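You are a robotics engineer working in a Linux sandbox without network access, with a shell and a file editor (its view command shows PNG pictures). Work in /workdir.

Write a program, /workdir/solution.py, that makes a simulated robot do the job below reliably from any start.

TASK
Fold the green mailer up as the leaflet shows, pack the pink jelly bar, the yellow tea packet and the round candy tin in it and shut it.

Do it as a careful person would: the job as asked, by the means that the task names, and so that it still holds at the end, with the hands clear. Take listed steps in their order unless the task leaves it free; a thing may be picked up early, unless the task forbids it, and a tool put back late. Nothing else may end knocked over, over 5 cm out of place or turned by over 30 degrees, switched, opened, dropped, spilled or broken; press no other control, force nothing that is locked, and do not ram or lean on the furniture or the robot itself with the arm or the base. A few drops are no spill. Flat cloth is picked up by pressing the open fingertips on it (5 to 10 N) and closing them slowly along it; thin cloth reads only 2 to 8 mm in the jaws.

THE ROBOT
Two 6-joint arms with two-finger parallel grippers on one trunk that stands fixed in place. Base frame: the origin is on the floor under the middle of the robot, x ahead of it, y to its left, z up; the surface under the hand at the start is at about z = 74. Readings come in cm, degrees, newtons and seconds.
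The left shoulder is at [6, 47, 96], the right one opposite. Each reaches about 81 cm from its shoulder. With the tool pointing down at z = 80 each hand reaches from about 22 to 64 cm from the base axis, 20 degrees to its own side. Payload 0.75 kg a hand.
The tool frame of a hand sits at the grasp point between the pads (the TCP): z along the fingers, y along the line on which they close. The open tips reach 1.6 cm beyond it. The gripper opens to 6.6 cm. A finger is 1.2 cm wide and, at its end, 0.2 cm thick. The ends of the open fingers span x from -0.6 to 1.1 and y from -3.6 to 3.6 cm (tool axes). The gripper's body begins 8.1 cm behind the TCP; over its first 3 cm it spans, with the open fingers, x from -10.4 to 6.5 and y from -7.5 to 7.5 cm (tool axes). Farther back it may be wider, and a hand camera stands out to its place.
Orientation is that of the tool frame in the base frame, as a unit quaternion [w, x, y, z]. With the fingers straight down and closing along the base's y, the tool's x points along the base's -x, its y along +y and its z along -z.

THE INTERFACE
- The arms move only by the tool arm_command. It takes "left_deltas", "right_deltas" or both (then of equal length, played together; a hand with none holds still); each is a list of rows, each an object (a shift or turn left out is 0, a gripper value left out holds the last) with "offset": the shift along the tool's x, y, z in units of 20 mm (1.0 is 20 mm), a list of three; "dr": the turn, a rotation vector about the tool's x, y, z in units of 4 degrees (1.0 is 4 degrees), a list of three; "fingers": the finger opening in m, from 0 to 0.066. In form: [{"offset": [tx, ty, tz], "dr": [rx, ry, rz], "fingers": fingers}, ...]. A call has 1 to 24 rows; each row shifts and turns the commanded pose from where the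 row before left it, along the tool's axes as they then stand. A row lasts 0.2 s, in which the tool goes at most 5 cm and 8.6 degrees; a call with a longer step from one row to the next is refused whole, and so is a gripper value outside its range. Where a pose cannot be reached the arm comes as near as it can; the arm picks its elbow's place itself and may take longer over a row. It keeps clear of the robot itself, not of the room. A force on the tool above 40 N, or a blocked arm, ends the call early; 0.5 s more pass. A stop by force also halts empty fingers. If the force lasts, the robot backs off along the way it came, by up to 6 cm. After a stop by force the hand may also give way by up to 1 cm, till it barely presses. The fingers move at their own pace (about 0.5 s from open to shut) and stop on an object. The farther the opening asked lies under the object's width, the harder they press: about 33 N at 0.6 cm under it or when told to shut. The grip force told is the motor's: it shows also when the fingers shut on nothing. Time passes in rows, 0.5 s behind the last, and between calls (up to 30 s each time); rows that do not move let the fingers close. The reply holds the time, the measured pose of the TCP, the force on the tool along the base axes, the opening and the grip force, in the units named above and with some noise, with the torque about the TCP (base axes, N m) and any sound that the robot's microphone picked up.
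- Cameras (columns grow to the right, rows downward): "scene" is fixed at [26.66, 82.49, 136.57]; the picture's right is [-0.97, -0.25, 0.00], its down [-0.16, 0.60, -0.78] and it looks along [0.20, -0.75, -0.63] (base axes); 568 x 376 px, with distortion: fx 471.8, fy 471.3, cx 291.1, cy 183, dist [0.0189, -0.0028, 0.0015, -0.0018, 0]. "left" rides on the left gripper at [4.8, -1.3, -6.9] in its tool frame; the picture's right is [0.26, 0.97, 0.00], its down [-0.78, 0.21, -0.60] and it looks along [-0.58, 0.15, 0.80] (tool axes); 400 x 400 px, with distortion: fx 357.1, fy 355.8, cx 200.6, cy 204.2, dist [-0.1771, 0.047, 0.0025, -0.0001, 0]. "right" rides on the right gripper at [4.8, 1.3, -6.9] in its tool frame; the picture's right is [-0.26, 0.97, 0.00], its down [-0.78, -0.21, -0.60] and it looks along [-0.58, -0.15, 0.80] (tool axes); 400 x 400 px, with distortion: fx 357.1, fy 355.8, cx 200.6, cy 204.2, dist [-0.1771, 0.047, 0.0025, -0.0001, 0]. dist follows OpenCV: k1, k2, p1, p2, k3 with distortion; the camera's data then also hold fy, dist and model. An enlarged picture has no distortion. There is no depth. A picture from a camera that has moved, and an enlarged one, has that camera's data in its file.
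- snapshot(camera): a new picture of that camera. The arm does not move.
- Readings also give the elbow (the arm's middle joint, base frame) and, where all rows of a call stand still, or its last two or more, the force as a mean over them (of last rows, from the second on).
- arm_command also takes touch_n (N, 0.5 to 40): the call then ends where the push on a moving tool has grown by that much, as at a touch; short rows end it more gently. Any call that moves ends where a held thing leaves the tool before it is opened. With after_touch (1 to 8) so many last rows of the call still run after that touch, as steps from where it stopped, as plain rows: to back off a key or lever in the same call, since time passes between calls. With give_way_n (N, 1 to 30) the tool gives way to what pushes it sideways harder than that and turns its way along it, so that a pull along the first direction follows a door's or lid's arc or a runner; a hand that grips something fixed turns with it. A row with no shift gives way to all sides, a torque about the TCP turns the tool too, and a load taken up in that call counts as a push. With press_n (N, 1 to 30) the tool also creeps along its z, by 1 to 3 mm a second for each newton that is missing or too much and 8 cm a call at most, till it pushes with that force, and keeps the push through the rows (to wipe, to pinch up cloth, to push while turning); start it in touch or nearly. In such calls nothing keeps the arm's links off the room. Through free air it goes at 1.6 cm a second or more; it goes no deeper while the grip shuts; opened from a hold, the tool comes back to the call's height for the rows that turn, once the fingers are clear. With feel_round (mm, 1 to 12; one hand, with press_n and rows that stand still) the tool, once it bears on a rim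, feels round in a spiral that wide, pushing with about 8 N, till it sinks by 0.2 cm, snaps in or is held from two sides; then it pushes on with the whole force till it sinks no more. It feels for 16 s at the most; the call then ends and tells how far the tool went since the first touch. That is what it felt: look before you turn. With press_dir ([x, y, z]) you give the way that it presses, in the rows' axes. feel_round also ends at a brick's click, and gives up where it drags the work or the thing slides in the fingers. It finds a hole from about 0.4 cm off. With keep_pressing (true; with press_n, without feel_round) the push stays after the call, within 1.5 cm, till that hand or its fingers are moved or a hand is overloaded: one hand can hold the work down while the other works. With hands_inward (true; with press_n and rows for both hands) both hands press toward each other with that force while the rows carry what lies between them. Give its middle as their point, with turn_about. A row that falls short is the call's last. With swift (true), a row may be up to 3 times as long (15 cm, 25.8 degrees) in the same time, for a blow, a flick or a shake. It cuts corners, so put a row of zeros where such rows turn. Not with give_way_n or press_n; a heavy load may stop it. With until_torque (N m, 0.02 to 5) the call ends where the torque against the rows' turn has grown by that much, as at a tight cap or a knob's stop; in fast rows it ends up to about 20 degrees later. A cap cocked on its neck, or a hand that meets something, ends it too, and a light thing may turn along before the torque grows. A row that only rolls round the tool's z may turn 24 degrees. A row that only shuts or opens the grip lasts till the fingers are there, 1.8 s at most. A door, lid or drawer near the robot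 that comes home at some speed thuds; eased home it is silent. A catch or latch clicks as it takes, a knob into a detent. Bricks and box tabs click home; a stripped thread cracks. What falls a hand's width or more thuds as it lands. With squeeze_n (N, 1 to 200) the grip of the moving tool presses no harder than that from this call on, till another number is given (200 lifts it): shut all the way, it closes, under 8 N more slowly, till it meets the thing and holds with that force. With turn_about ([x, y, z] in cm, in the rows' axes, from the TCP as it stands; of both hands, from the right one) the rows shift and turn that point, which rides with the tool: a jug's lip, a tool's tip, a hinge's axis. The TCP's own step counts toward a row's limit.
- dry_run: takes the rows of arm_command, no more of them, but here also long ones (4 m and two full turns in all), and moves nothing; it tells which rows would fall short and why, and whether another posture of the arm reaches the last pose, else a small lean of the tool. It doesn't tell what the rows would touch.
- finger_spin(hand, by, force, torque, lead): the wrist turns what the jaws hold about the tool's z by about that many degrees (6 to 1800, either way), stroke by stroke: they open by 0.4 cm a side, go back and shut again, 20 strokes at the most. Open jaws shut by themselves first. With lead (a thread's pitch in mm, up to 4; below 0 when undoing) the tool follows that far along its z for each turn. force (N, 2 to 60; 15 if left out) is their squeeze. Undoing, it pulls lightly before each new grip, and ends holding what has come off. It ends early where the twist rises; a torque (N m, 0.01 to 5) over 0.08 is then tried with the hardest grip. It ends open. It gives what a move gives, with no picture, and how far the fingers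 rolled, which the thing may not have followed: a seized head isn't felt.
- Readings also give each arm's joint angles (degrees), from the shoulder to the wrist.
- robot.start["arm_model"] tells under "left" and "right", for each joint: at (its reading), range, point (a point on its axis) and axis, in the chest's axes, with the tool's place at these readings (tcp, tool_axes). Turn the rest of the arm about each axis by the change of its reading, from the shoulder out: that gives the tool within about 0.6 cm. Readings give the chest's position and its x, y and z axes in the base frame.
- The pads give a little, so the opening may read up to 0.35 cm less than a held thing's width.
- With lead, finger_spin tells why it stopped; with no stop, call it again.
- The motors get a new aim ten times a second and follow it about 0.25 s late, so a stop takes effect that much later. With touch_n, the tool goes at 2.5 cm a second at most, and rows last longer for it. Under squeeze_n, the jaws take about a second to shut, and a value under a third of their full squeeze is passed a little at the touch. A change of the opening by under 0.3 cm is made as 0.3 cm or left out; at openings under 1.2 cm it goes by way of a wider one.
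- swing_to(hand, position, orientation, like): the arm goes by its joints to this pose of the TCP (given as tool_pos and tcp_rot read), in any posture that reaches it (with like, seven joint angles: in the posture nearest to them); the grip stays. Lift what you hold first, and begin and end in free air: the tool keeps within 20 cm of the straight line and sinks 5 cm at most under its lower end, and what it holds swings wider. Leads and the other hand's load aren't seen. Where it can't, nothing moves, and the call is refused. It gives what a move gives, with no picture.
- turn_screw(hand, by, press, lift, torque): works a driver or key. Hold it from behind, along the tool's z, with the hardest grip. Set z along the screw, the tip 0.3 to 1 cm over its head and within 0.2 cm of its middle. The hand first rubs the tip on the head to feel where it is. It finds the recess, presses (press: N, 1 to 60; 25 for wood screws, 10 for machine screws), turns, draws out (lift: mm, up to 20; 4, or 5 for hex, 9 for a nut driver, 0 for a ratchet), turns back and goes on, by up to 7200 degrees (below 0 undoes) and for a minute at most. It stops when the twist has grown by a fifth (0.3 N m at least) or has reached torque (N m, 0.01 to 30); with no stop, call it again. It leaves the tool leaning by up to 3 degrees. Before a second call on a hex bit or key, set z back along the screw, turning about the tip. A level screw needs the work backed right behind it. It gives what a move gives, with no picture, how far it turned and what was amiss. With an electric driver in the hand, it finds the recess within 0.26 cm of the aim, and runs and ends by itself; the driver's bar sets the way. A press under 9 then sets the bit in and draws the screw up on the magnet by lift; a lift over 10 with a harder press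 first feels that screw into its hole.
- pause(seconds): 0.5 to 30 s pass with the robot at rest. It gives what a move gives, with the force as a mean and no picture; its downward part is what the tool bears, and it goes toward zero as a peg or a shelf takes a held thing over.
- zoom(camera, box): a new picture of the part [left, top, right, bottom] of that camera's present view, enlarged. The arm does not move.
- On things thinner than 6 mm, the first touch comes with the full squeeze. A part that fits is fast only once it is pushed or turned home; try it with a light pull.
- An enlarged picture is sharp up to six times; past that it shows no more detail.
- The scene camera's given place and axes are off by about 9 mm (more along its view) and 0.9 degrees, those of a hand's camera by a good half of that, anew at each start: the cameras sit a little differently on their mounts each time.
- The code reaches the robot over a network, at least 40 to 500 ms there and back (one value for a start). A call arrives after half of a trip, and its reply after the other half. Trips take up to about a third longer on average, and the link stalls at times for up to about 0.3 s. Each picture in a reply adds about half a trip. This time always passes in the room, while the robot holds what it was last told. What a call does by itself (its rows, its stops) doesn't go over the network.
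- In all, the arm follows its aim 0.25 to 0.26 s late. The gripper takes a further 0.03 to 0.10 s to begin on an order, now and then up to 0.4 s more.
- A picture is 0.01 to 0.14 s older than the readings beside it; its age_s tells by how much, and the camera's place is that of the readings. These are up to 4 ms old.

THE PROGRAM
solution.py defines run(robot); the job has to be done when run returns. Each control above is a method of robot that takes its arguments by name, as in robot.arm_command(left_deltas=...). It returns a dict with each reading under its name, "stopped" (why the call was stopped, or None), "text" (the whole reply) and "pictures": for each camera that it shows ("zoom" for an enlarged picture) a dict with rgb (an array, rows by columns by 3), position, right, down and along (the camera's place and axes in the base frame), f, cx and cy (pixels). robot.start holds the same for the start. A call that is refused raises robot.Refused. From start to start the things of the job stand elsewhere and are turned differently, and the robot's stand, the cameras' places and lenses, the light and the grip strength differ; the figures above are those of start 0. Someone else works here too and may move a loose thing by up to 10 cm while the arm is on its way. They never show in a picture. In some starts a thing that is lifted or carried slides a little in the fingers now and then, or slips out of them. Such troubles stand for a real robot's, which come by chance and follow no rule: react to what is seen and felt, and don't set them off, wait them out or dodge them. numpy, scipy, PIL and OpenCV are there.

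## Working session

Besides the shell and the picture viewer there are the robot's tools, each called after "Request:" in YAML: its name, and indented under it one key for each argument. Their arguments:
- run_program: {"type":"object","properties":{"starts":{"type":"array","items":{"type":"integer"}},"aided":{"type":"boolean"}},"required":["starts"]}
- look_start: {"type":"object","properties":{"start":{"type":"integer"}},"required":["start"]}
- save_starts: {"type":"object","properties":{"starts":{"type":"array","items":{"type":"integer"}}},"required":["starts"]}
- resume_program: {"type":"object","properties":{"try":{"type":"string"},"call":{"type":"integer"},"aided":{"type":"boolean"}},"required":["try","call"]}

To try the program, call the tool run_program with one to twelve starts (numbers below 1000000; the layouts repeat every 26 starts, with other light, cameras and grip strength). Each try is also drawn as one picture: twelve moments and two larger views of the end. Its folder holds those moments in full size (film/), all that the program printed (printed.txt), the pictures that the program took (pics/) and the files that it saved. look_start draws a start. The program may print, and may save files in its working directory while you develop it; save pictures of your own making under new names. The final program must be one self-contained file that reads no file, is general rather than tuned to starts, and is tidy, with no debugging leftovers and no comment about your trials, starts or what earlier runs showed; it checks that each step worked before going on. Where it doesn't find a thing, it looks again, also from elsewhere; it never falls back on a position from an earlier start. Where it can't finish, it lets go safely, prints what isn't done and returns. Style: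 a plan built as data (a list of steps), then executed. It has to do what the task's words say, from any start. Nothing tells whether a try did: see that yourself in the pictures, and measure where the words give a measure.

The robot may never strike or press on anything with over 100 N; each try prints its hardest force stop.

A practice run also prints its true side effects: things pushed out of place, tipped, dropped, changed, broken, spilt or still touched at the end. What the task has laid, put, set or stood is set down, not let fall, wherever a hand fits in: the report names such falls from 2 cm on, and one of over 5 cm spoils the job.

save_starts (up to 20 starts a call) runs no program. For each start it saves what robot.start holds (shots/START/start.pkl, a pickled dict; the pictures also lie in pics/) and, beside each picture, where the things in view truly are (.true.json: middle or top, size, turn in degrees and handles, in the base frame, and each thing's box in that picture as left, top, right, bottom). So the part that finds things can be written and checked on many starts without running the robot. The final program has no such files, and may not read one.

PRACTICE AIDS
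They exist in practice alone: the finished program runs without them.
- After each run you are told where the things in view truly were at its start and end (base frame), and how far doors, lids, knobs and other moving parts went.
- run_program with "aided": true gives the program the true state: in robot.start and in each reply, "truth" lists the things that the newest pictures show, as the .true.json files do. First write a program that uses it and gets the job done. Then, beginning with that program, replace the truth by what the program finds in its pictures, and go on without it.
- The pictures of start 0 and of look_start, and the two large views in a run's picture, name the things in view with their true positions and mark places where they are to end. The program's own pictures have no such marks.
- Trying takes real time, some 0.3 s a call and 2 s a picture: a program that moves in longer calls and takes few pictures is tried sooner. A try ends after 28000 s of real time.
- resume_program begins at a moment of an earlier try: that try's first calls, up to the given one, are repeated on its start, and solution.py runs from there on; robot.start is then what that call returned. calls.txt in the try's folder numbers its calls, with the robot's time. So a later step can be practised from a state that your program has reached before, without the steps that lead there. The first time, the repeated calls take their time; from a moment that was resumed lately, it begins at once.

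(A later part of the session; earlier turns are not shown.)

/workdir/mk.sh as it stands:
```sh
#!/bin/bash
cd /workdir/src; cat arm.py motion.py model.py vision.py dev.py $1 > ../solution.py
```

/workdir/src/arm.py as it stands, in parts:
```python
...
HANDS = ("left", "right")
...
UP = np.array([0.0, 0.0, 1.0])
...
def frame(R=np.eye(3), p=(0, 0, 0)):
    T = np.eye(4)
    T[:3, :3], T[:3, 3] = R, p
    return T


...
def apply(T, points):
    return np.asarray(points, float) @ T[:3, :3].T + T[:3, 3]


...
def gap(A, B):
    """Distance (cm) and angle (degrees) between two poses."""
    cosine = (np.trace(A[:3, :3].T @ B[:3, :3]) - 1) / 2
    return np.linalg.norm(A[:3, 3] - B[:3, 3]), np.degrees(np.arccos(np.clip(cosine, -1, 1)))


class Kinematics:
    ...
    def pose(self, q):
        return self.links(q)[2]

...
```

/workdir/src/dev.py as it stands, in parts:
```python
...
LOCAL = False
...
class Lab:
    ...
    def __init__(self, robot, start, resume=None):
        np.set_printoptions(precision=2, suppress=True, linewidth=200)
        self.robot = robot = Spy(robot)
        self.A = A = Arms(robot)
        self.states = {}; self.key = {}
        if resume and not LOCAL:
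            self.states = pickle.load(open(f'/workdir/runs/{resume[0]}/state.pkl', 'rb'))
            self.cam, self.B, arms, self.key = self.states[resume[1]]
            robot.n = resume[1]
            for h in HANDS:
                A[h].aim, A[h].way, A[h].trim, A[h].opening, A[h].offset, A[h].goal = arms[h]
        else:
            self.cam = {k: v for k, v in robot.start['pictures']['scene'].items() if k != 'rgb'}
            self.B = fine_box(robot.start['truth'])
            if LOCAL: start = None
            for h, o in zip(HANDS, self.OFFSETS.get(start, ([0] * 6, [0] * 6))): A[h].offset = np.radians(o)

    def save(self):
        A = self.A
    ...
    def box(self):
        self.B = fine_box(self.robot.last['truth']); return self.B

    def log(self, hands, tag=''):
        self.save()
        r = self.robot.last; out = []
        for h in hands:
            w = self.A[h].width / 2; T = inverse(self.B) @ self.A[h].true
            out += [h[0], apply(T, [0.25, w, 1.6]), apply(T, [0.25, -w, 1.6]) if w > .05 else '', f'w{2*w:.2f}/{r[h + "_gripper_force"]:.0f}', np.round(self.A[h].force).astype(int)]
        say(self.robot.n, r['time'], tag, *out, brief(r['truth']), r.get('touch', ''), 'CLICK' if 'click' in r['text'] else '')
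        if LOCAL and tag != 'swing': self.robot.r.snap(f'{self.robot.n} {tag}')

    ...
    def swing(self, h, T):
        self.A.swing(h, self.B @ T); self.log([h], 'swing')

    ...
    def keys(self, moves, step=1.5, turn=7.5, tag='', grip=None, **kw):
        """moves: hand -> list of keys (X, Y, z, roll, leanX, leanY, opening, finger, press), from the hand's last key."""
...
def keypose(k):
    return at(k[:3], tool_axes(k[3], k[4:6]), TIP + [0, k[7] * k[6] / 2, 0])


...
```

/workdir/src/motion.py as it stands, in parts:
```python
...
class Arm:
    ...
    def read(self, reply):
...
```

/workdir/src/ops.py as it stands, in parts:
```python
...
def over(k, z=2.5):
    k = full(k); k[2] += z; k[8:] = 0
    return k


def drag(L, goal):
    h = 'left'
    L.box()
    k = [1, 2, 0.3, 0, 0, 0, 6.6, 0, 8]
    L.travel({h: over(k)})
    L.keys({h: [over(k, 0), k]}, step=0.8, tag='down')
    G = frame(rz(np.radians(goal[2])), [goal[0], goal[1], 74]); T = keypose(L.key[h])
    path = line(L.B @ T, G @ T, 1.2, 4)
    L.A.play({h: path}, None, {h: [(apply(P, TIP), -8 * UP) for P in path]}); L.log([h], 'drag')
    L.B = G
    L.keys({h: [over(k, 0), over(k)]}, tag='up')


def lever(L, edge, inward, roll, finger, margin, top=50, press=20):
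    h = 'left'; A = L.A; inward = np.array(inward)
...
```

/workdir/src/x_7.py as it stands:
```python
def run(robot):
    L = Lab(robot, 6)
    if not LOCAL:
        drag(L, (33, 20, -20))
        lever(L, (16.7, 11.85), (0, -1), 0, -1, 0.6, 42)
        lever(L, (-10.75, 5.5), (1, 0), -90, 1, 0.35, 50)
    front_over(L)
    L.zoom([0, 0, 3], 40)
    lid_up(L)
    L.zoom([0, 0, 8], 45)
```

Request:
run_program:
  starts: [6]
  aided: true

```text
start 6: the program crashed; ended at 19 s after 7 calls; force stops 0; side effects: gift lid is still touched; gift left dust is still touched; picture: runs/015_start6/film.png
truly, at the start (base frame, cm): green mailer middle [32.1, 3.1, 74.1], turned -98.0 degrees; pink jelly bar middle [38.9, -23.8, 75.8], turned -78.0 degrees; green mailer inside top [32.5, 3.0, 74.3], turned -98.0 degrees; yellow tea packet middle [46.3, -22.3, 75.8], turned -78.0 degrees; round candy tin middle [30.6, -25.5, 75.8], turned -78.0 degrees; preserves board middle [38.3, -24.0, 74.4], turned -78.0 degrees; green mailer back wall middle [40.1, 2.0, 74.1], turned to -0.0 degrees (shut 90.0, open 0.0); green mailer left back ear middle [41.3, 12.1, 74.1], turned to 0.0 degrees (shut 90.0, open 0.0); green mailer front wall middle [24.2, 4.2, 74.1], turned to -0.0 degrees (shut 90.0, open 0.0); green mailer left outer wall middle [33.6, 14.2, 74.1], turned to -0.0 degrees (shut 90.0, open 0.0); green mailer right inner wall middle [29.7, -14.4, 74.1], turned to -0.0 degrees (shut 90.0, open 0.0); green mailer right back ear middle [38.5, -8.1, 74.1], turned to 0.0 degrees (shut 90.0, open 0.0); green mailer right outer wall middle [30.6, -8.1, 74.1], turned to -0.0 degrees (shut 90.0, open 0.0); green mailer lid middle [47.9, 0.9, 74.1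], turned to -0.0 degrees (shut 90.0, open 0.0); green mailer left wall top middle [34.1, 17.4, 74.1], turned to -0.0 degrees (shut 90.0, open 0.0); green mailer left front ear middle [25.7, 14.3, 74.1], turned to -0.0 degrees (shut 90.0, open 0.0)
truly, at the end (base frame, cm): green mailer middle [32.2, 12.6, 74.2], turned -106.0 degrees; pink jelly bar middle [38.9, -23.8, 75.8], turned -78.0 degrees; green mailer inside top [32.6, 12.5, 74.3], turned -106.0 degrees; yellow tea packet middle [46.3, -22.3, 75.8], turned -78.0 degrees; green mailer left lid wing middle [50.1, 17.2, 74.1], turned to 0.2 degrees (shut 90.0, open 0.0); green mailer left back ear middle [42.6, 20.3, 74.2], turned to 0.1 degrees (shut 90.0, open 0.0); green mailer lid middle [47.6, 8.3, 74.1], turned to 0.0 degrees (shut 90.0, open 0.0); green mailer tuck flap middle [54.8, 6.2, 74.1], turned to 0.1 degrees (shut 90.0, open 0.0); green mailer back wall middle [40.0, 10.4, 74.2], turned to -0.0 degrees (shut 90.0, open 0.0); green mailer left outer wall middle [35.3, 23.4, 74.2], turned to 0.0 degrees (shut 90.0, open 0.0); green mailer left wall top middle [36.2, 26.5, 74.2], turned to 0.1 degrees (shut 90.0, open 0.0); green mailer right lid wing middle [45.1, -0.7, 74.2], turned to 0.0 degrees (shut 90.0, open 0.0); green mailer left inner wall middle [37.0, 29.6, 74.2], turned to 0.0 degrees (shut 90.0, open 0.0); green mailer right back ear middle [37.1, 0.6, 74.2], turned to 0.0 degrees (shut 90.0, open 0.0); mailer leaflet middle [71.3, 7.6, 87.3], turned -91.0 degrees; green mailer left front ear middle [27.4, 24.6, 74.2], turned to 0.0 degrees (shut 90.0, open 0.0)
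truly, parts that move: green mailer back wall turns from 90 (shut) to 0 (open) degrees: -0 at the start, -0 to -0 on the way, -0 at the end; green mailer left back ear turns from 90 (shut) to 0 (open) degrees: 0 at the start, 0 to 0.1 on the way, 0.1 at the end; green mailer front wall turns from 90 (shut) to 0 (open) degrees: -0 at the start, -0 to 0.1 on the way, 0.1 at the end; green mailer left outer wall turns from 90 (shut) to 0 (open) degrees: -0 at the start, -0 to -0 on the way, 0 at the end; green mailer right inner wall turns from 90 (shut) to 0 (open) degrees: -0 at the start, -0 to -0 on the way, -0 at the end; green mailer right back ear turns from 90 (shut) to 0 (open) degrees: 0 at the start, 0 to 0 on the way, 0 at the end; green mailer right outer wall turns from 90 (shut) to 0 (open) degrees: -0 at the start, -0 to -0 on the way, 0 at the end; green mailer lid turns from 90 (shut) to 0 (open) degrees: -0 at the start, -0 to -0 on the way, 0 at the end
Traceback (most recent call last):
  File "solution.py", line 769, in run
    lever(L, (16.7, 11.85), (0, -1), 0, -1, 0.6, 42)
    ~~~~~^^^^^^^^^^^^^^^^^^^^^^^^^^^^^^^^^^^^^^^^^^^
  File "solution.py", line 713, in lever
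    L.keys({h: [K(0.3, top, w, press)]}, turn=6, grip=3.5, rest=False, tag='tilt')
    ~~~~~~^^^^^^^^^^^^^^^^^^^^^^^^^^^^^^^^^^^^^^^^^^^^^^^^^^^^^^^^^^^^^^^^^^^^^^^^
  File "solution.py", line 648, in keys
    self.A.play(paths, opens, pushes, **kw)
    ~~~~~~~~~~~^^^^^^^^^^^^^^^^^^^^^^^^^^^^
  File "solution.py", line 222, in play
    raise Trouble(f"the {hand} hand does not reach")
<run_path>.Trouble: the left hand does not reach
```

```bash
cd /workdir; cat runs/015_start6/log.txt | cut -c1-200; grep -n "drag" -B3 -A3 src/x_[45].py | head -40; head -8 runs/013_start6/log.txt | cut -c1-200
```

```text
1 3.0 to l [1.38 4.72 3.71] [ 1.38 -1.87  3.84] w6.59/0 [ 5 -9  1] [32.1, 3.1, 74.1] -98.0 t0   
2 5.5 down l [0.88 5.16 0.52] [ 0.86 -1.41  0.56] w6.57/0 [-7  7  3] [32.1, 3.1, 74.1] -98.0 t0   
3 9.8 drag l [ 0.7  21.42  0.51] [-0.69 14.99  0.61] w6.57/0 [ 6 -8 -2] [32.2, 12.5, 74.1] -106.0 t0   
4 11.9 up l [1.47 5.03 3.37] [ 1.45 -1.56  3.49] w6.59/0 [ 4 -3 -5] [32.3, 12.5, 74.2] -106.0 t0   
5 14.4 to l [17.07 12.22  2.69] [17.07  5.64  3.05] w6.59/0 [-16  11   2] [32.3, 12.5, 74.2] -106.0 t0   
6 16.9 down l [16.61 12.47  0.28] [16.58  5.89  0.51] w6.59/0 [ 0  1 15] [32.3, 12.5, 74.2] -106.0 t0   
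7 18.8 squeeze l [16.56 12.11  0.29] [16.54  5.96  0.51] w6.15/9 [ 13 -10  20] [32.2, 12.6, 74.2] -106.0 t0   
1 2.1 swing l [3.54 3.62 2.99] [-3.05  3.83  3.01] w6.59/0 [ 2 -4  4] [32.1, 3.1, 74.1] -98.0 t0 
2 4.6  l [3.81 3.24 0.5 ] [-2.76  3.19  0.45] w6.57/0 [-6  7 12] [32.2, 3.0, 74.1] -98.0 t0 
3 7.7  l [7.06 5.84 1.13] [0.47 5.83 1.15] w6.59/0 [ 2 -2 -4] [34.7, 4.1, 74.1] -100.0 t0 
4 10.0  l [-4.73  3.6   1.2 ] [-11.32   3.63   0.99] w6.59/0 [ 0 -1 -5] [34.7, 4.1, 74.1] -100.0 t0 
5 12.1  l [-4.37  3.34  0.45] [-10.95   3.34   0.13] w6.59/0 [-10  17  18] [34.8, 4.0, 74.1] -100.0 t0 
6 17.9 grip l [-4.36  3.28  0.47] [-10.84   3.29   0.15] w6.49/4 [-3  6 19] [34.8, 4.0, 74.1] -100.0 t0 
7 19.0 2 l [-4.29  3.21  0.47] [-10.76   3.18   0.6 ] w6.47/3 [-9 17 19] [34.9, 3.9, 74.1] -99.0 t0 fw=4
8 20.0 7 l [-4.27  3.18  0.49] [-10.69   3.16   1.15] w6.45/2 [-9 13 18] [34.9, 3.9, 74.1] -99.0 t0 fw=10
```

```bash
cd /workdir; python3 - <<'E'
s=open('src/dev.py').read()
s=s.replace("""A[h].offset = np.radians(o)
""","""A[h].offset = np.radians(o)
            for h in HANDS: A.swing(h, frame(A[h].pose[:3, :3], A[h].pose[:3, 3] + [0, 0, 1.0]))
""")
s=s.replace("TIP + [0, k[7] * k[6] / 2, 0])","TIP + [0, k[7] * k[6] / 2, 0 if LOCAL else 0.18])")
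s=s.replace("apply(T, [0.25, w, 1.6]), apply(T, [0.25, -w, 1.6])","apply(T, [0.25, w, 1.6 if LOCAL else 1.78]), apply(T, [0.25, -w, 1.6 if LOCAL else 1.78])")
open('src/dev.py','w').write(s)
s=open('src/ops.py').read()
s=s.replace("k = [1, 2, 0.3, 0, 0, 0, 6.6, 0, 8]","k = [1, 2, 0.3, 0, 0, 0, 6.6, 0, 10]").replace("-8 * UP","-10 * UP")
s=s.replace("""    L.keys({h: [over(k, 0), over(k)]}, tag='up')
""","""    L.keys({h: [over(k, 0), over(k)]}, tag='up')
    d, a = gap(L.box(), G)
    if d > 1.2 or a > 4: drag(L, goal)
""")
open('src/ops.py','w').write(s)
E
./mk.sh "ops.py x_7.py"
```

```text
(no output)
```

Request:
run_program:
  starts: [6]
  aided: true

```text
start 6: the program crashed; ended at 31 s after 14 calls; force stops 1, the hardest at 40 N; side effects: gift lid is still touched; gift left dust is still touched; picture: runs/016_start6/film.png
truly, at the start (base frame, cm): green mailer middle [32.1, 3.1, 74.1], turned -98.0 degrees; pink jelly bar middle [38.9, -23.8, 75.8], turned -78.0 degrees; green mailer inside top [32.5, 3.0, 74.3], turned -98.0 degrees; yellow tea packet middle [46.3, -22.3, 75.8], turned -78.0 degrees; round candy tin middle [30.6, -25.5, 75.8], turned -78.0 degrees; preserves board middle [38.3, -24.0, 74.4], turned -78.0 degrees; green mailer back wall middle [40.1, 2.0, 74.1], turned to -0.0 degrees (shut 90.0, open 0.0); green mailer left back ear middle [41.3, 12.1, 74.1], turned to 0.0 degrees (shut 90.0, open 0.0); green mailer front wall middle [24.2, 4.2, 74.1], turned to -0.0 degrees (shut 90.0, open 0.0); green mailer left outer wall middle [33.6, 14.2, 74.1], turned to -0.0 degrees (shut 90.0, open 0.0); green mailer right inner wall middle [29.7, -14.4, 74.1], turned to -0.0 degrees (shut 90.0, open 0.0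); green mailer right back ear middle [38.5, -8.1, 74.1], turned to 0.0 degrees (shut 90.0, open 0.0); green mailer right outer wall middle [30.6, -8.1, 74.1], turned to -0.0 degrees (shut 90.0, open 0.0); green mailer lid middle [47.9, 0.9, 74.1], turned to -0.0 degrees (shut 90.0, open 0.0); green mailer left wall top middle [34.1, 17.4, 74.1], turned to -0.0 degrees (shut 90.0, open 0.0); green mailer left front ear middle [25.7, 14.3, 74.1], turned to -0.0 degrees (shut 90.0, open 0.0)
truly, at the end (base frame, cm): green mailer middle [33.0, 19.1, 74.2], turned -110.0 degrees; pink jelly bar middle [38.9, -23.8, 75.8], turned -78.0 degrees; green mailer inside top [33.4, 18.9, 74.3], turned -110.0 degrees; yellow tea packet middle [46.3, -22.3, 75.8], turned -78.0 degrees; round candy tin middle [30.6, -25.5, 75.8], turned -78.0 degrees; green mailer left lid wing middle [51.0, 21.7, 75.5], turned to 40.9 degrees (shut 90.0, open 0.0); green mailer lid middle [47.9, 13.5, 74.1], turned to -0.0 degrees (shut 90.0, open 0.0); green mailer left back ear middle [44.0, 25.9, 74.2], turned to 0.3 degrees (shut 90.0, open 0.0); green mailer tuck flap middle [55.0, 10.9, 74.2], turned to 0.3 degrees (shut 90.0, open 0.0); green mailer back wall middle [40.6, 16.2, 74.2], turned to -0.0 degrees (shut 90.0, open 0.0); green mailer right lid wing middle [44.7, 4.8, 74.2], turned to 0.1 degrees (shut 90.0, open 0.0); green mailer left outer wall middle [36.9, 29.6, 74.2], turned to 0.1 degrees (shut 90.0, open 0.0); green mailer left wall top middle [38.1, 32.6, 74.2], turned to 0.0 degrees (shut 90.0, open 0.0); green mailer left inner wall middle [39.2, 35.6, 74.2], turned to 0.0 degrees (shut 90.0, open 0.0); green mailer right back ear middle [36.8, 6.7, 74.2], turned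 to 0.2 degrees (shut 90.0, open 0.0); mailer leaflet middle [71.3, 7.6, 87.3], turned -91.0 degrees
truly, parts that move: green mailer back wall turns from 90 (shut) to 0 (open) degrees: -0 at the start, -0 to -0 on the way, -0 at the end; green mailer left back ear turns from 90 (shut) to 0 (open) degrees: 0 at the start, 0 to 0.3 on the way, 0.3 at the end; green mailer front wall turns from 90 (shut) to 0 (open) degrees: -0 at the start, -0 to 0.3 on the way, 0.3 at the end; green mailer left outer wall turns from 90 (shut) to 0 (open) degrees: -0 at the start, -0 to 0.1 on the way, 0.1 at the end; green mailer right inner wall turns from 90 (shut) to 0 (open) degrees: -0 at the start, -0 to -0 on the way, -0 at the end; green mailer right back ear turns from 90 (shut) to 0 (open) degrees: 0 at the start, 0 to 0.2 on the way, 0.2 at the end; green mailer right outer wall turns from 90 (shut) to 0 (open) degrees: -0 at the start, -0 to 0.1 on the way, 0 at the end; green mailer lid turns from 90 (shut) to 0 (open) degrees: -0 at the start, -0 to -0 on the way, -0 at the end
Traceback (most recent call last):
  File "solution.py", line 772, in run
    lever(L, (16.7, 11.85), (0, -1), 0, -1, 0.6, 42)
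    ~~~~~^^^^^^^^^^^^^^^^^^^^^^^^^^^^^^^^^^^^^^^^^^^
  File "solution.py", line 716, in lever
    L.keys({h: [K(0.3, top, w, press)]}, turn=6, grip=3.5, rest=False, tag='tilt')
    ~~~~~~^^^^^^^^^^^^^^^^^^^^^^^^^^^^^^^^^^^^^^^^^^^^^^^^^^^^^^^^^^^^^^^^^^^^^^^^
  File "solution.py", line 649, in keys
    self.A.play(paths, opens, pushes, **kw)
    ~~~~~~~~~~~^^^^^^^^^^^^^^^^^^^^^^^^^^^^
  File "solution.py", line 245, in play
    raise Trouble(reply["stopped"] or "a hand fell short")
<run_path>.Trouble: stopped in row 8 (left hand): the force on the tool passed its limit at 40 N (the readings are from after the stop); the commanded pose is now the measured one
```

```bash
cd /workdir; cat runs/016_start6/log.txt | cut -c1-200
```

```text
3 5.0 to l [0.98 5.19 2.68] [ 0.96 -1.4   2.68] w6.59/0 [ 1 -1  2] [32.1, 3.1, 74.1] -98.0 t0   
4 7.5 down l [0.82 5.34 0.31] [ 0.8  -1.25  0.31] w6.59/0 [ 2 -3 14] [32.1, 3.1, 74.1] -98.0 t0   
5 11.6 drag l [ 0.51 21.53  0.2 ] [-0.88 15.09  0.26] w6.59/0 [ 6 -8  4] [32.8, 17.0, 74.1] -109.0 t0   
6 13.7 up l [0.93 5.38 2.49] [ 0.94 -1.21  2.48] w6.59/0 [ 5 -4 -6] [33.0, 17.4, 74.2] -110.0 t0   
7 15.4 to l [1.01 5.33 2.94] [ 1.   -1.26  2.95] w6.59/0 [-3  3  2] [33.0, 17.4, 74.2] -110.0 t0   
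8 17.9 down l [0.88 5.29 0.3 ] [ 0.9  -1.3   0.28] w6.59/0 [ 3 -2 12] [33.0, 17.4, 74.1] -110.0 t0   
9 19.8 drag l [-0.01  7.43  0.31] [-0.06  0.88  0.36] w6.55/0 [-3 -4  8] [32.9, 19.0, 74.1] -110.0 t0   
10 21.9 up l [0.95 5.4  2.56] [ 0.98 -1.19  2.57] w6.59/0 [ 3 -3 -4] [32.9, 19.0, 74.1] -110.0 t0   
11 24.6 to l [16.67 12.53  1.84] [16.67  5.94  2.1 ] w6.59/0 [-5  2  2] [32.9, 19.0, 74.1] -110.0 t0   
12 27.1 down l [16.36 12.62  0.09] [16.4   6.04  0.31] w6.59/0 [-2  0 23] [33.0, 19.0, 74.2] -110.0 t0   
13 28.9 squeeze l [16.39 12.04  0.11] [16.39  6.01  0.32] w6.03/6 [-2 -5 26] [33.0, 19.0, 74.2] -110.0 t0   
```

```bash
cd /workdir; ls; cat mk.sh; wc -l src/*
```

```text
devlib.py
loc.py
localsim.py
mk.sh
mont.py
pics
rect.py
runs
shots
solution.py
src
start0
t_cal.py
t_cal2.py
t_l1.py
t_l2.py
t_lay.py
t_top.py
v
#!/bin/bash
cd /workdir/src; cat arm.py motion.py model.py vision.py dev.py $1 > ../solution.py
  115 src/arm.py
  182 src/dev.py
   52 src/ident.py
    5 src/kin0.py
  120 src/model.py
  147 src/motion.py
   87 src/ops.py
  116 src/vision.py
   43 src/x_1.py
   42 src/x_2.py
   38 src/x_3.py
   43 src/x_4.py
   22 src/x_5.py
   16 src/x_6.py
   10 src/x_7.py
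   44 src/x_cal.py
 1082 total
```

```bash
cd /workdir; cat src/arm.py src/motion.py
```

```text
import numpy as np
import cv2
from scipy.spatial.transform import Rotation

HANDS = ("left", "right")
TABLE_Z = 74.0
UP = np.array([0.0, 0.0, 1.0])


def unit(v):
    v = np.asarray(v, float)
    return v / np.linalg.norm(v)


def rot(vector):
    return cv2.Rodrigues(np.asarray(vector, float))[0]


def rotvec(matrix):
    return Rotation.from_matrix(matrix).as_rotvec()


def rx(a):
    c, s = np.cos(a), np.sin(a)
    return np.array([[1, 0, 0], [0, c, -s], [0, s, c]])


def ry(a):
    c, s = np.cos(a), np.sin(a)
    return np.array([[c, 0, s], [0, 1, 0], [-s, 0, c]])


def rz(a):
    c, s = np.cos(a), np.sin(a)
    return np.array([[c, -s, 0], [s, c, 0], [0, 0, 1]])


def frame(R=np.eye(3), p=(0, 0, 0)):
    T = np.eye(4)
    T[:3, :3], T[:3, 3] = R, p
    return T


def inverse(T):
    return frame(T[:3, :3].T, -T[:3, :3].T @ T[:3, 3])


def apply(T, points):
    return np.asarray(points, float) @ T[:3, :3].T + T[:3, 3]


def blend(A, B, t):
    turn = rotvec(A[:3, :3].T @ B[:3, :3])
    return frame(A[:3, :3] @ rot(turn * t), A[:3, 3] + (B[:3, 3] - A[:3, 3]) * t)


def gap(A, B):
    """Distance (cm) and angle (degrees) between two poses."""
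    cosine = (np.trace(A[:3, :3].T @ B[:3, :3]) - 1) / 2
    return np.linalg.norm(A[:3, 3] - B[:3, 3]), np.degrees(np.arccos(np.clip(cosine, -1, 1)))


class Kinematics:
    """One arm's joints (radians), in the sense of the right arm; the left arm is its mirror image."""

    FLANGE = ry(np.pi / 2)
    STIFFNESS = np.array([150, 265, 227, 30, 37, 10.4])

    def __init__(self, hand, start):
        model = start["arm_model"][hand]
        points = np.array(model["point"])
        self.sense = np.array([-1, 1, 1, -1, 1, -1] if hand == "left" else [1] * 6)
        self.shoulder = points[1] + np.round(start["chest position"], 1)
        upper = points[3] - points[1]
        self.upper = np.linalg.norm(upper)
        self.kink = np.arctan2(np.hypot(*upper[:2]), upper[2]) - np.radians(model["at"][1])
        self.fore = np.linalg.norm(points[5] - points[3])
        self.wrist = np.linalg.norm(np.array(model["tcp"]) - points[5])
        self.limits = np.radians(np.delete(model["range"], 2, axis=0))

    def joints(self, reading):
        return np.radians(np.delete(reading, 2)) * self.sense

    def links(self, q):
        """The elbow, the wrist's centre and the tool's pose."""
        base = rz(q[0])
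        elbow = self.shoulder + base @ ry(q[1] + self.kink) @ UP * self.upper
        fore = base @ ry(q[1] + q[2] - np.pi / 2)
        wrist = elbow + fore[:, 0] * self.fore
        hand = fore @ rx(q[3]) @ ry(q[4]) @ rx(q[5])
        return elbow, wrist, frame(hand @ self.FLANGE, wrist + hand[:, 0] * self.wrist)

    def pose(self, q):
        return self.links(q)[2]

    def give(self, q, point, force):
        """How far the soft joints' aims must lie ahead for the tool to push with this force at this point."""
        local = apply(inverse(self.pose(q)), point)
        levers = np.array([apply(self.pose(q + 1e-4 * step), local) - point for step in np.eye(6)]) / 1e-4
        return levers @ force / 100 / self.STIFFNESS

    def solve(self, T):
        """The joints for a pose of the tool (elbow up, wrist bent down), or None out of reach."""
        w = T[:3, 3] - T[:3, 2] * self.wrist - self.shoulder
        reach = np.linalg.norm(w)
        if not 15 < reach < self.upper + self.fore - 0.05:
            return None
        inner = np.arccos((self.upper ** 2 + reach ** 2 - self.fore ** 2) / (2 * self.upper * reach))
        bend = np.arccos((reach ** 2 - self.upper ** 2 - self.fore ** 2) / (2 * self.upper * self.fore))
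        q0 = np.arctan2(w[1], w[0])
        q1 = np.arctan2(np.hypot(w[0], w[1]), w[2]) - inner - self.kink
        q2 = bend + self.kink
        M = (rz(q0) @ ry(q1 + q2 - np.pi / 2)).T @ T[:3, :3] @ self.FLANGE.T
        return np.array([q0, q1, q2, np.arctan2(M[1, 0], -M[2, 0]), np.arccos(np.clip(M[0, 0], -1, 1)),
                         np.arctan2(M[0, 1], M[0, 2])])


class Trouble(Exception):
    """A step did not work and cannot be repeated."""


class Arm:
    """Keeps track of one arm's commanded pose and aims past each joint's friction and sag."""

    def __init__(self, hand, start):
        self.hand = hand
        self.kin = Kinematics(hand, start)
        self.trim = np.zeros((2, 6))
        self.way = np.zeros(6)
        self.offset = np.zeros(6)
        self.read(start)
        self.aim = self.pose.copy()
        self.opening = 6.6
        self.goal = None

    def read(self, reply):
        w, x, y, z = reply[self.hand + "_tcp_rot"]
        self.pose = frame(Rotation.from_quat([x, y, z, w]).as_matrix(), reply[self.hand + "_tool_pos"])
        self.q = self.kin.joints(reply[self.hand + "_joint angles"])
        solved = self.kin.solve(self.pose)
        if solved is not None and np.abs(solved - self.q).max() < np.radians(0.4):
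            self.q = (self.q + 2 * solved) / 3
        self.width = reply[self.hand + "_gripper_width"]
        self.force = np.array(reply[self.hand + "_force"])

    @property
    def true(self):
        return self.kin.pose(self.q + self.offset)

    def solve(self, pose):
        q = self.kin.solve(pose)
        return None if q is None else q - self.offset

    def lead(self, q, way):
        """How far the command must lie ahead of the joints for them to move this way (0: to rest)."""
        reach = np.hypot(*(self.kin.links(q)[1] - self.kin.shoulder)[:2])
        rising = np.radians([0.2, -0.15, 0.12, 0.2, 0.2, 0.2]) + self.trim[0]
        falling = np.radians([-0.18, -0.1 - 0.044 * reach, -0.7, -0.18, -0.33, -0.22]) + self.trim[1]
        return (rising + falling) / 2 + way * (rising - falling) / 2

    def commands(self, last, path, rest):
        """Commanded poses that make the joints follow a path of joint angles."""
        aims = []
        for q in path:
            step = q - last
            moving = np.abs(step) > np.radians(0.03)
            self.way = np.where(moving, np.sign(step), self.way)
            last = np.where(moving, q, last)
            aims.append(self.kin.pose(q + self.lead(q, self.way)))
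        if rest:
            aims += [aims[-1]] * 2 + [self.kin.pose(path[-1] + self.lead(path[-1], 0.4 * self.way))]
        return aims

    def learn(self, start, goal):
        """After a move through free air: take over part of what the joints have missed."""
        for j in np.flatnonzero(np.abs(self.q - start) > np.radians(0.15)):
            miss = np.clip(goal[j] - self.q[j], -0.006, 0.006)
            self.trim[0 if self.way[j] > 0 else 1, j] += 0.3 * miss
        self.trim = np.clip(self.trim, -0.01, 0.01)

    def row(self, aim, opening):
        shift = self.aim[:3, :3].T @ (aim[:3, 3] - self.aim[:3, 3])
        turn = np.degrees(rotvec(self.aim[:3, :3].T @ aim[:3, :3]))
        self.aim = aim
        return {"offset": (shift / 2).tolist(), "dr": (turn / 4).tolist(), "fingers": float(opening) / 100}


class Arms:
    """Plays paths of tool poses, as the motors read them, on one or both arms."""

    def __init__(self, robot):
        self.robot = robot
        self.arm = {hand: Arm(hand, robot.start) for hand in HANDS}
        self.text = ""

    def __getitem__(self, hand):
        return self.arm[hand]

    def take(self, reply):
        for arm in self.arm.values():
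            arm.read(reply)
        self.text += reply["text"]
        return reply

    def swing(self, hand, pose):
        """Go by the joints; this also sets the commanded pose to a known value."""
        x, y, z, w = Rotation.from_matrix(pose[:3, :3]).as_quat()
        arm = self.arm[hand]
        like = np.insert(np.degrees(arm.kin.solve(pose)) * arm.kin.sense, 2, 0.0)
        self.take(self.robot.swing_to(hand=hand, position=pose[:3, 3].tolist(), orientation=[w, x, y, z],
                                      like=like.tolist()))
        arm.aim, arm.goal = pose.copy(), None

    def play(self, paths, openings=None, pushes=None, rest=True, free=False, **options):
        """Each path has one pose a row; openings (cm) are one value or one a row."""
        count = max(len(path) for path in paths.values())
        aims, grips, joints, before = {}, {}, {}, {}
        for hand, path in paths.items():
            arm = self.arm[hand]
            joints[hand] = [arm.solve(pose) for pose in list(path) + [path[-1]] * (count - len(path))]
            if any(q is None for q in joints[hand]):
                raise Trouble(f"the {hand} hand does not reach")
            for k, (point, force) in enumerate((pushes or {}).get(hand, [])):
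                if np.any(force):
                    joints[hand][k] = joints[hand][k] + arm.kin.give(joints[hand][k] + arm.offset, point, force)
            joints[hand][len(path):] = [joints[hand][len(path) - 1]] * (count - len(path))
            before[hand] = arm.q if arm.goal is None else arm.goal
            arm.goal = joints[hand][-1]
            aims[hand] = arm.commands(before[hand], joints[hand], rest)
            grip = list(np.atleast_1d((openings or {}).get(hand, arm.opening)))
            grips[hand] = grip + [grip[-1]] * (len(aims[hand]) - len(grip))
            arm.opening = grip[-1]
        rows = {hand: [] for hand in paths}
        for k in range(len(next(iter(aims.values())))):
            starts = {hand: self.arm[hand].aim for hand in paths}
            parts = int(max(max(d / 4.8, a / 8.3) for d, a in (gap(starts[h], aims[h][k]) for h in paths))) + 1
            for part in range(1, parts + 1):
                for hand in paths:
                    rows[hand].append(self.arm[hand].row(blend(starts[hand], aims[hand][k], part / parts), grips[hand][k]))
        total = len(next(iter(rows.values())))
        for chunk in np.array_split(np.arange(total), (total + 23) // 24):
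            deltas = {hand + "_deltas": [rows[hand][k] for k in chunk] for hand in paths}
            reply = self.take(self.robot.arm_command(**deltas, **options))
            if reply["stopped"] or "out of reach" in reply["text"]:
                raise Trouble(reply["stopped"] or "a hand fell short")
        if free:
            for hand in paths:
                self.arm[hand].learn(before[hand], joints[hand][-1])
        return reply


def line(A, B, step=3.0, turn=7.0):
    """Poses from A (left out) to B, at most step cm and turn degrees apart."""
    distance, angle = gap(A, B)
    count = int(max(distance / step, angle / turn)) + 1
    return [blend(A, B, (k + 1) / count) for k in range(count)]


def tool_axes(roll, lean=(0, 0)):
    """Fingers down with the hand's camera looking along the bearing roll (degrees); lean then moves
    the wrist over by so many degrees toward x and y."""
    return rot(np.radians([-lean[1], lean[0], 0])) @ rz(np.radians(roll)) @ np.diag([-1.0, 1.0, -1.0])
```

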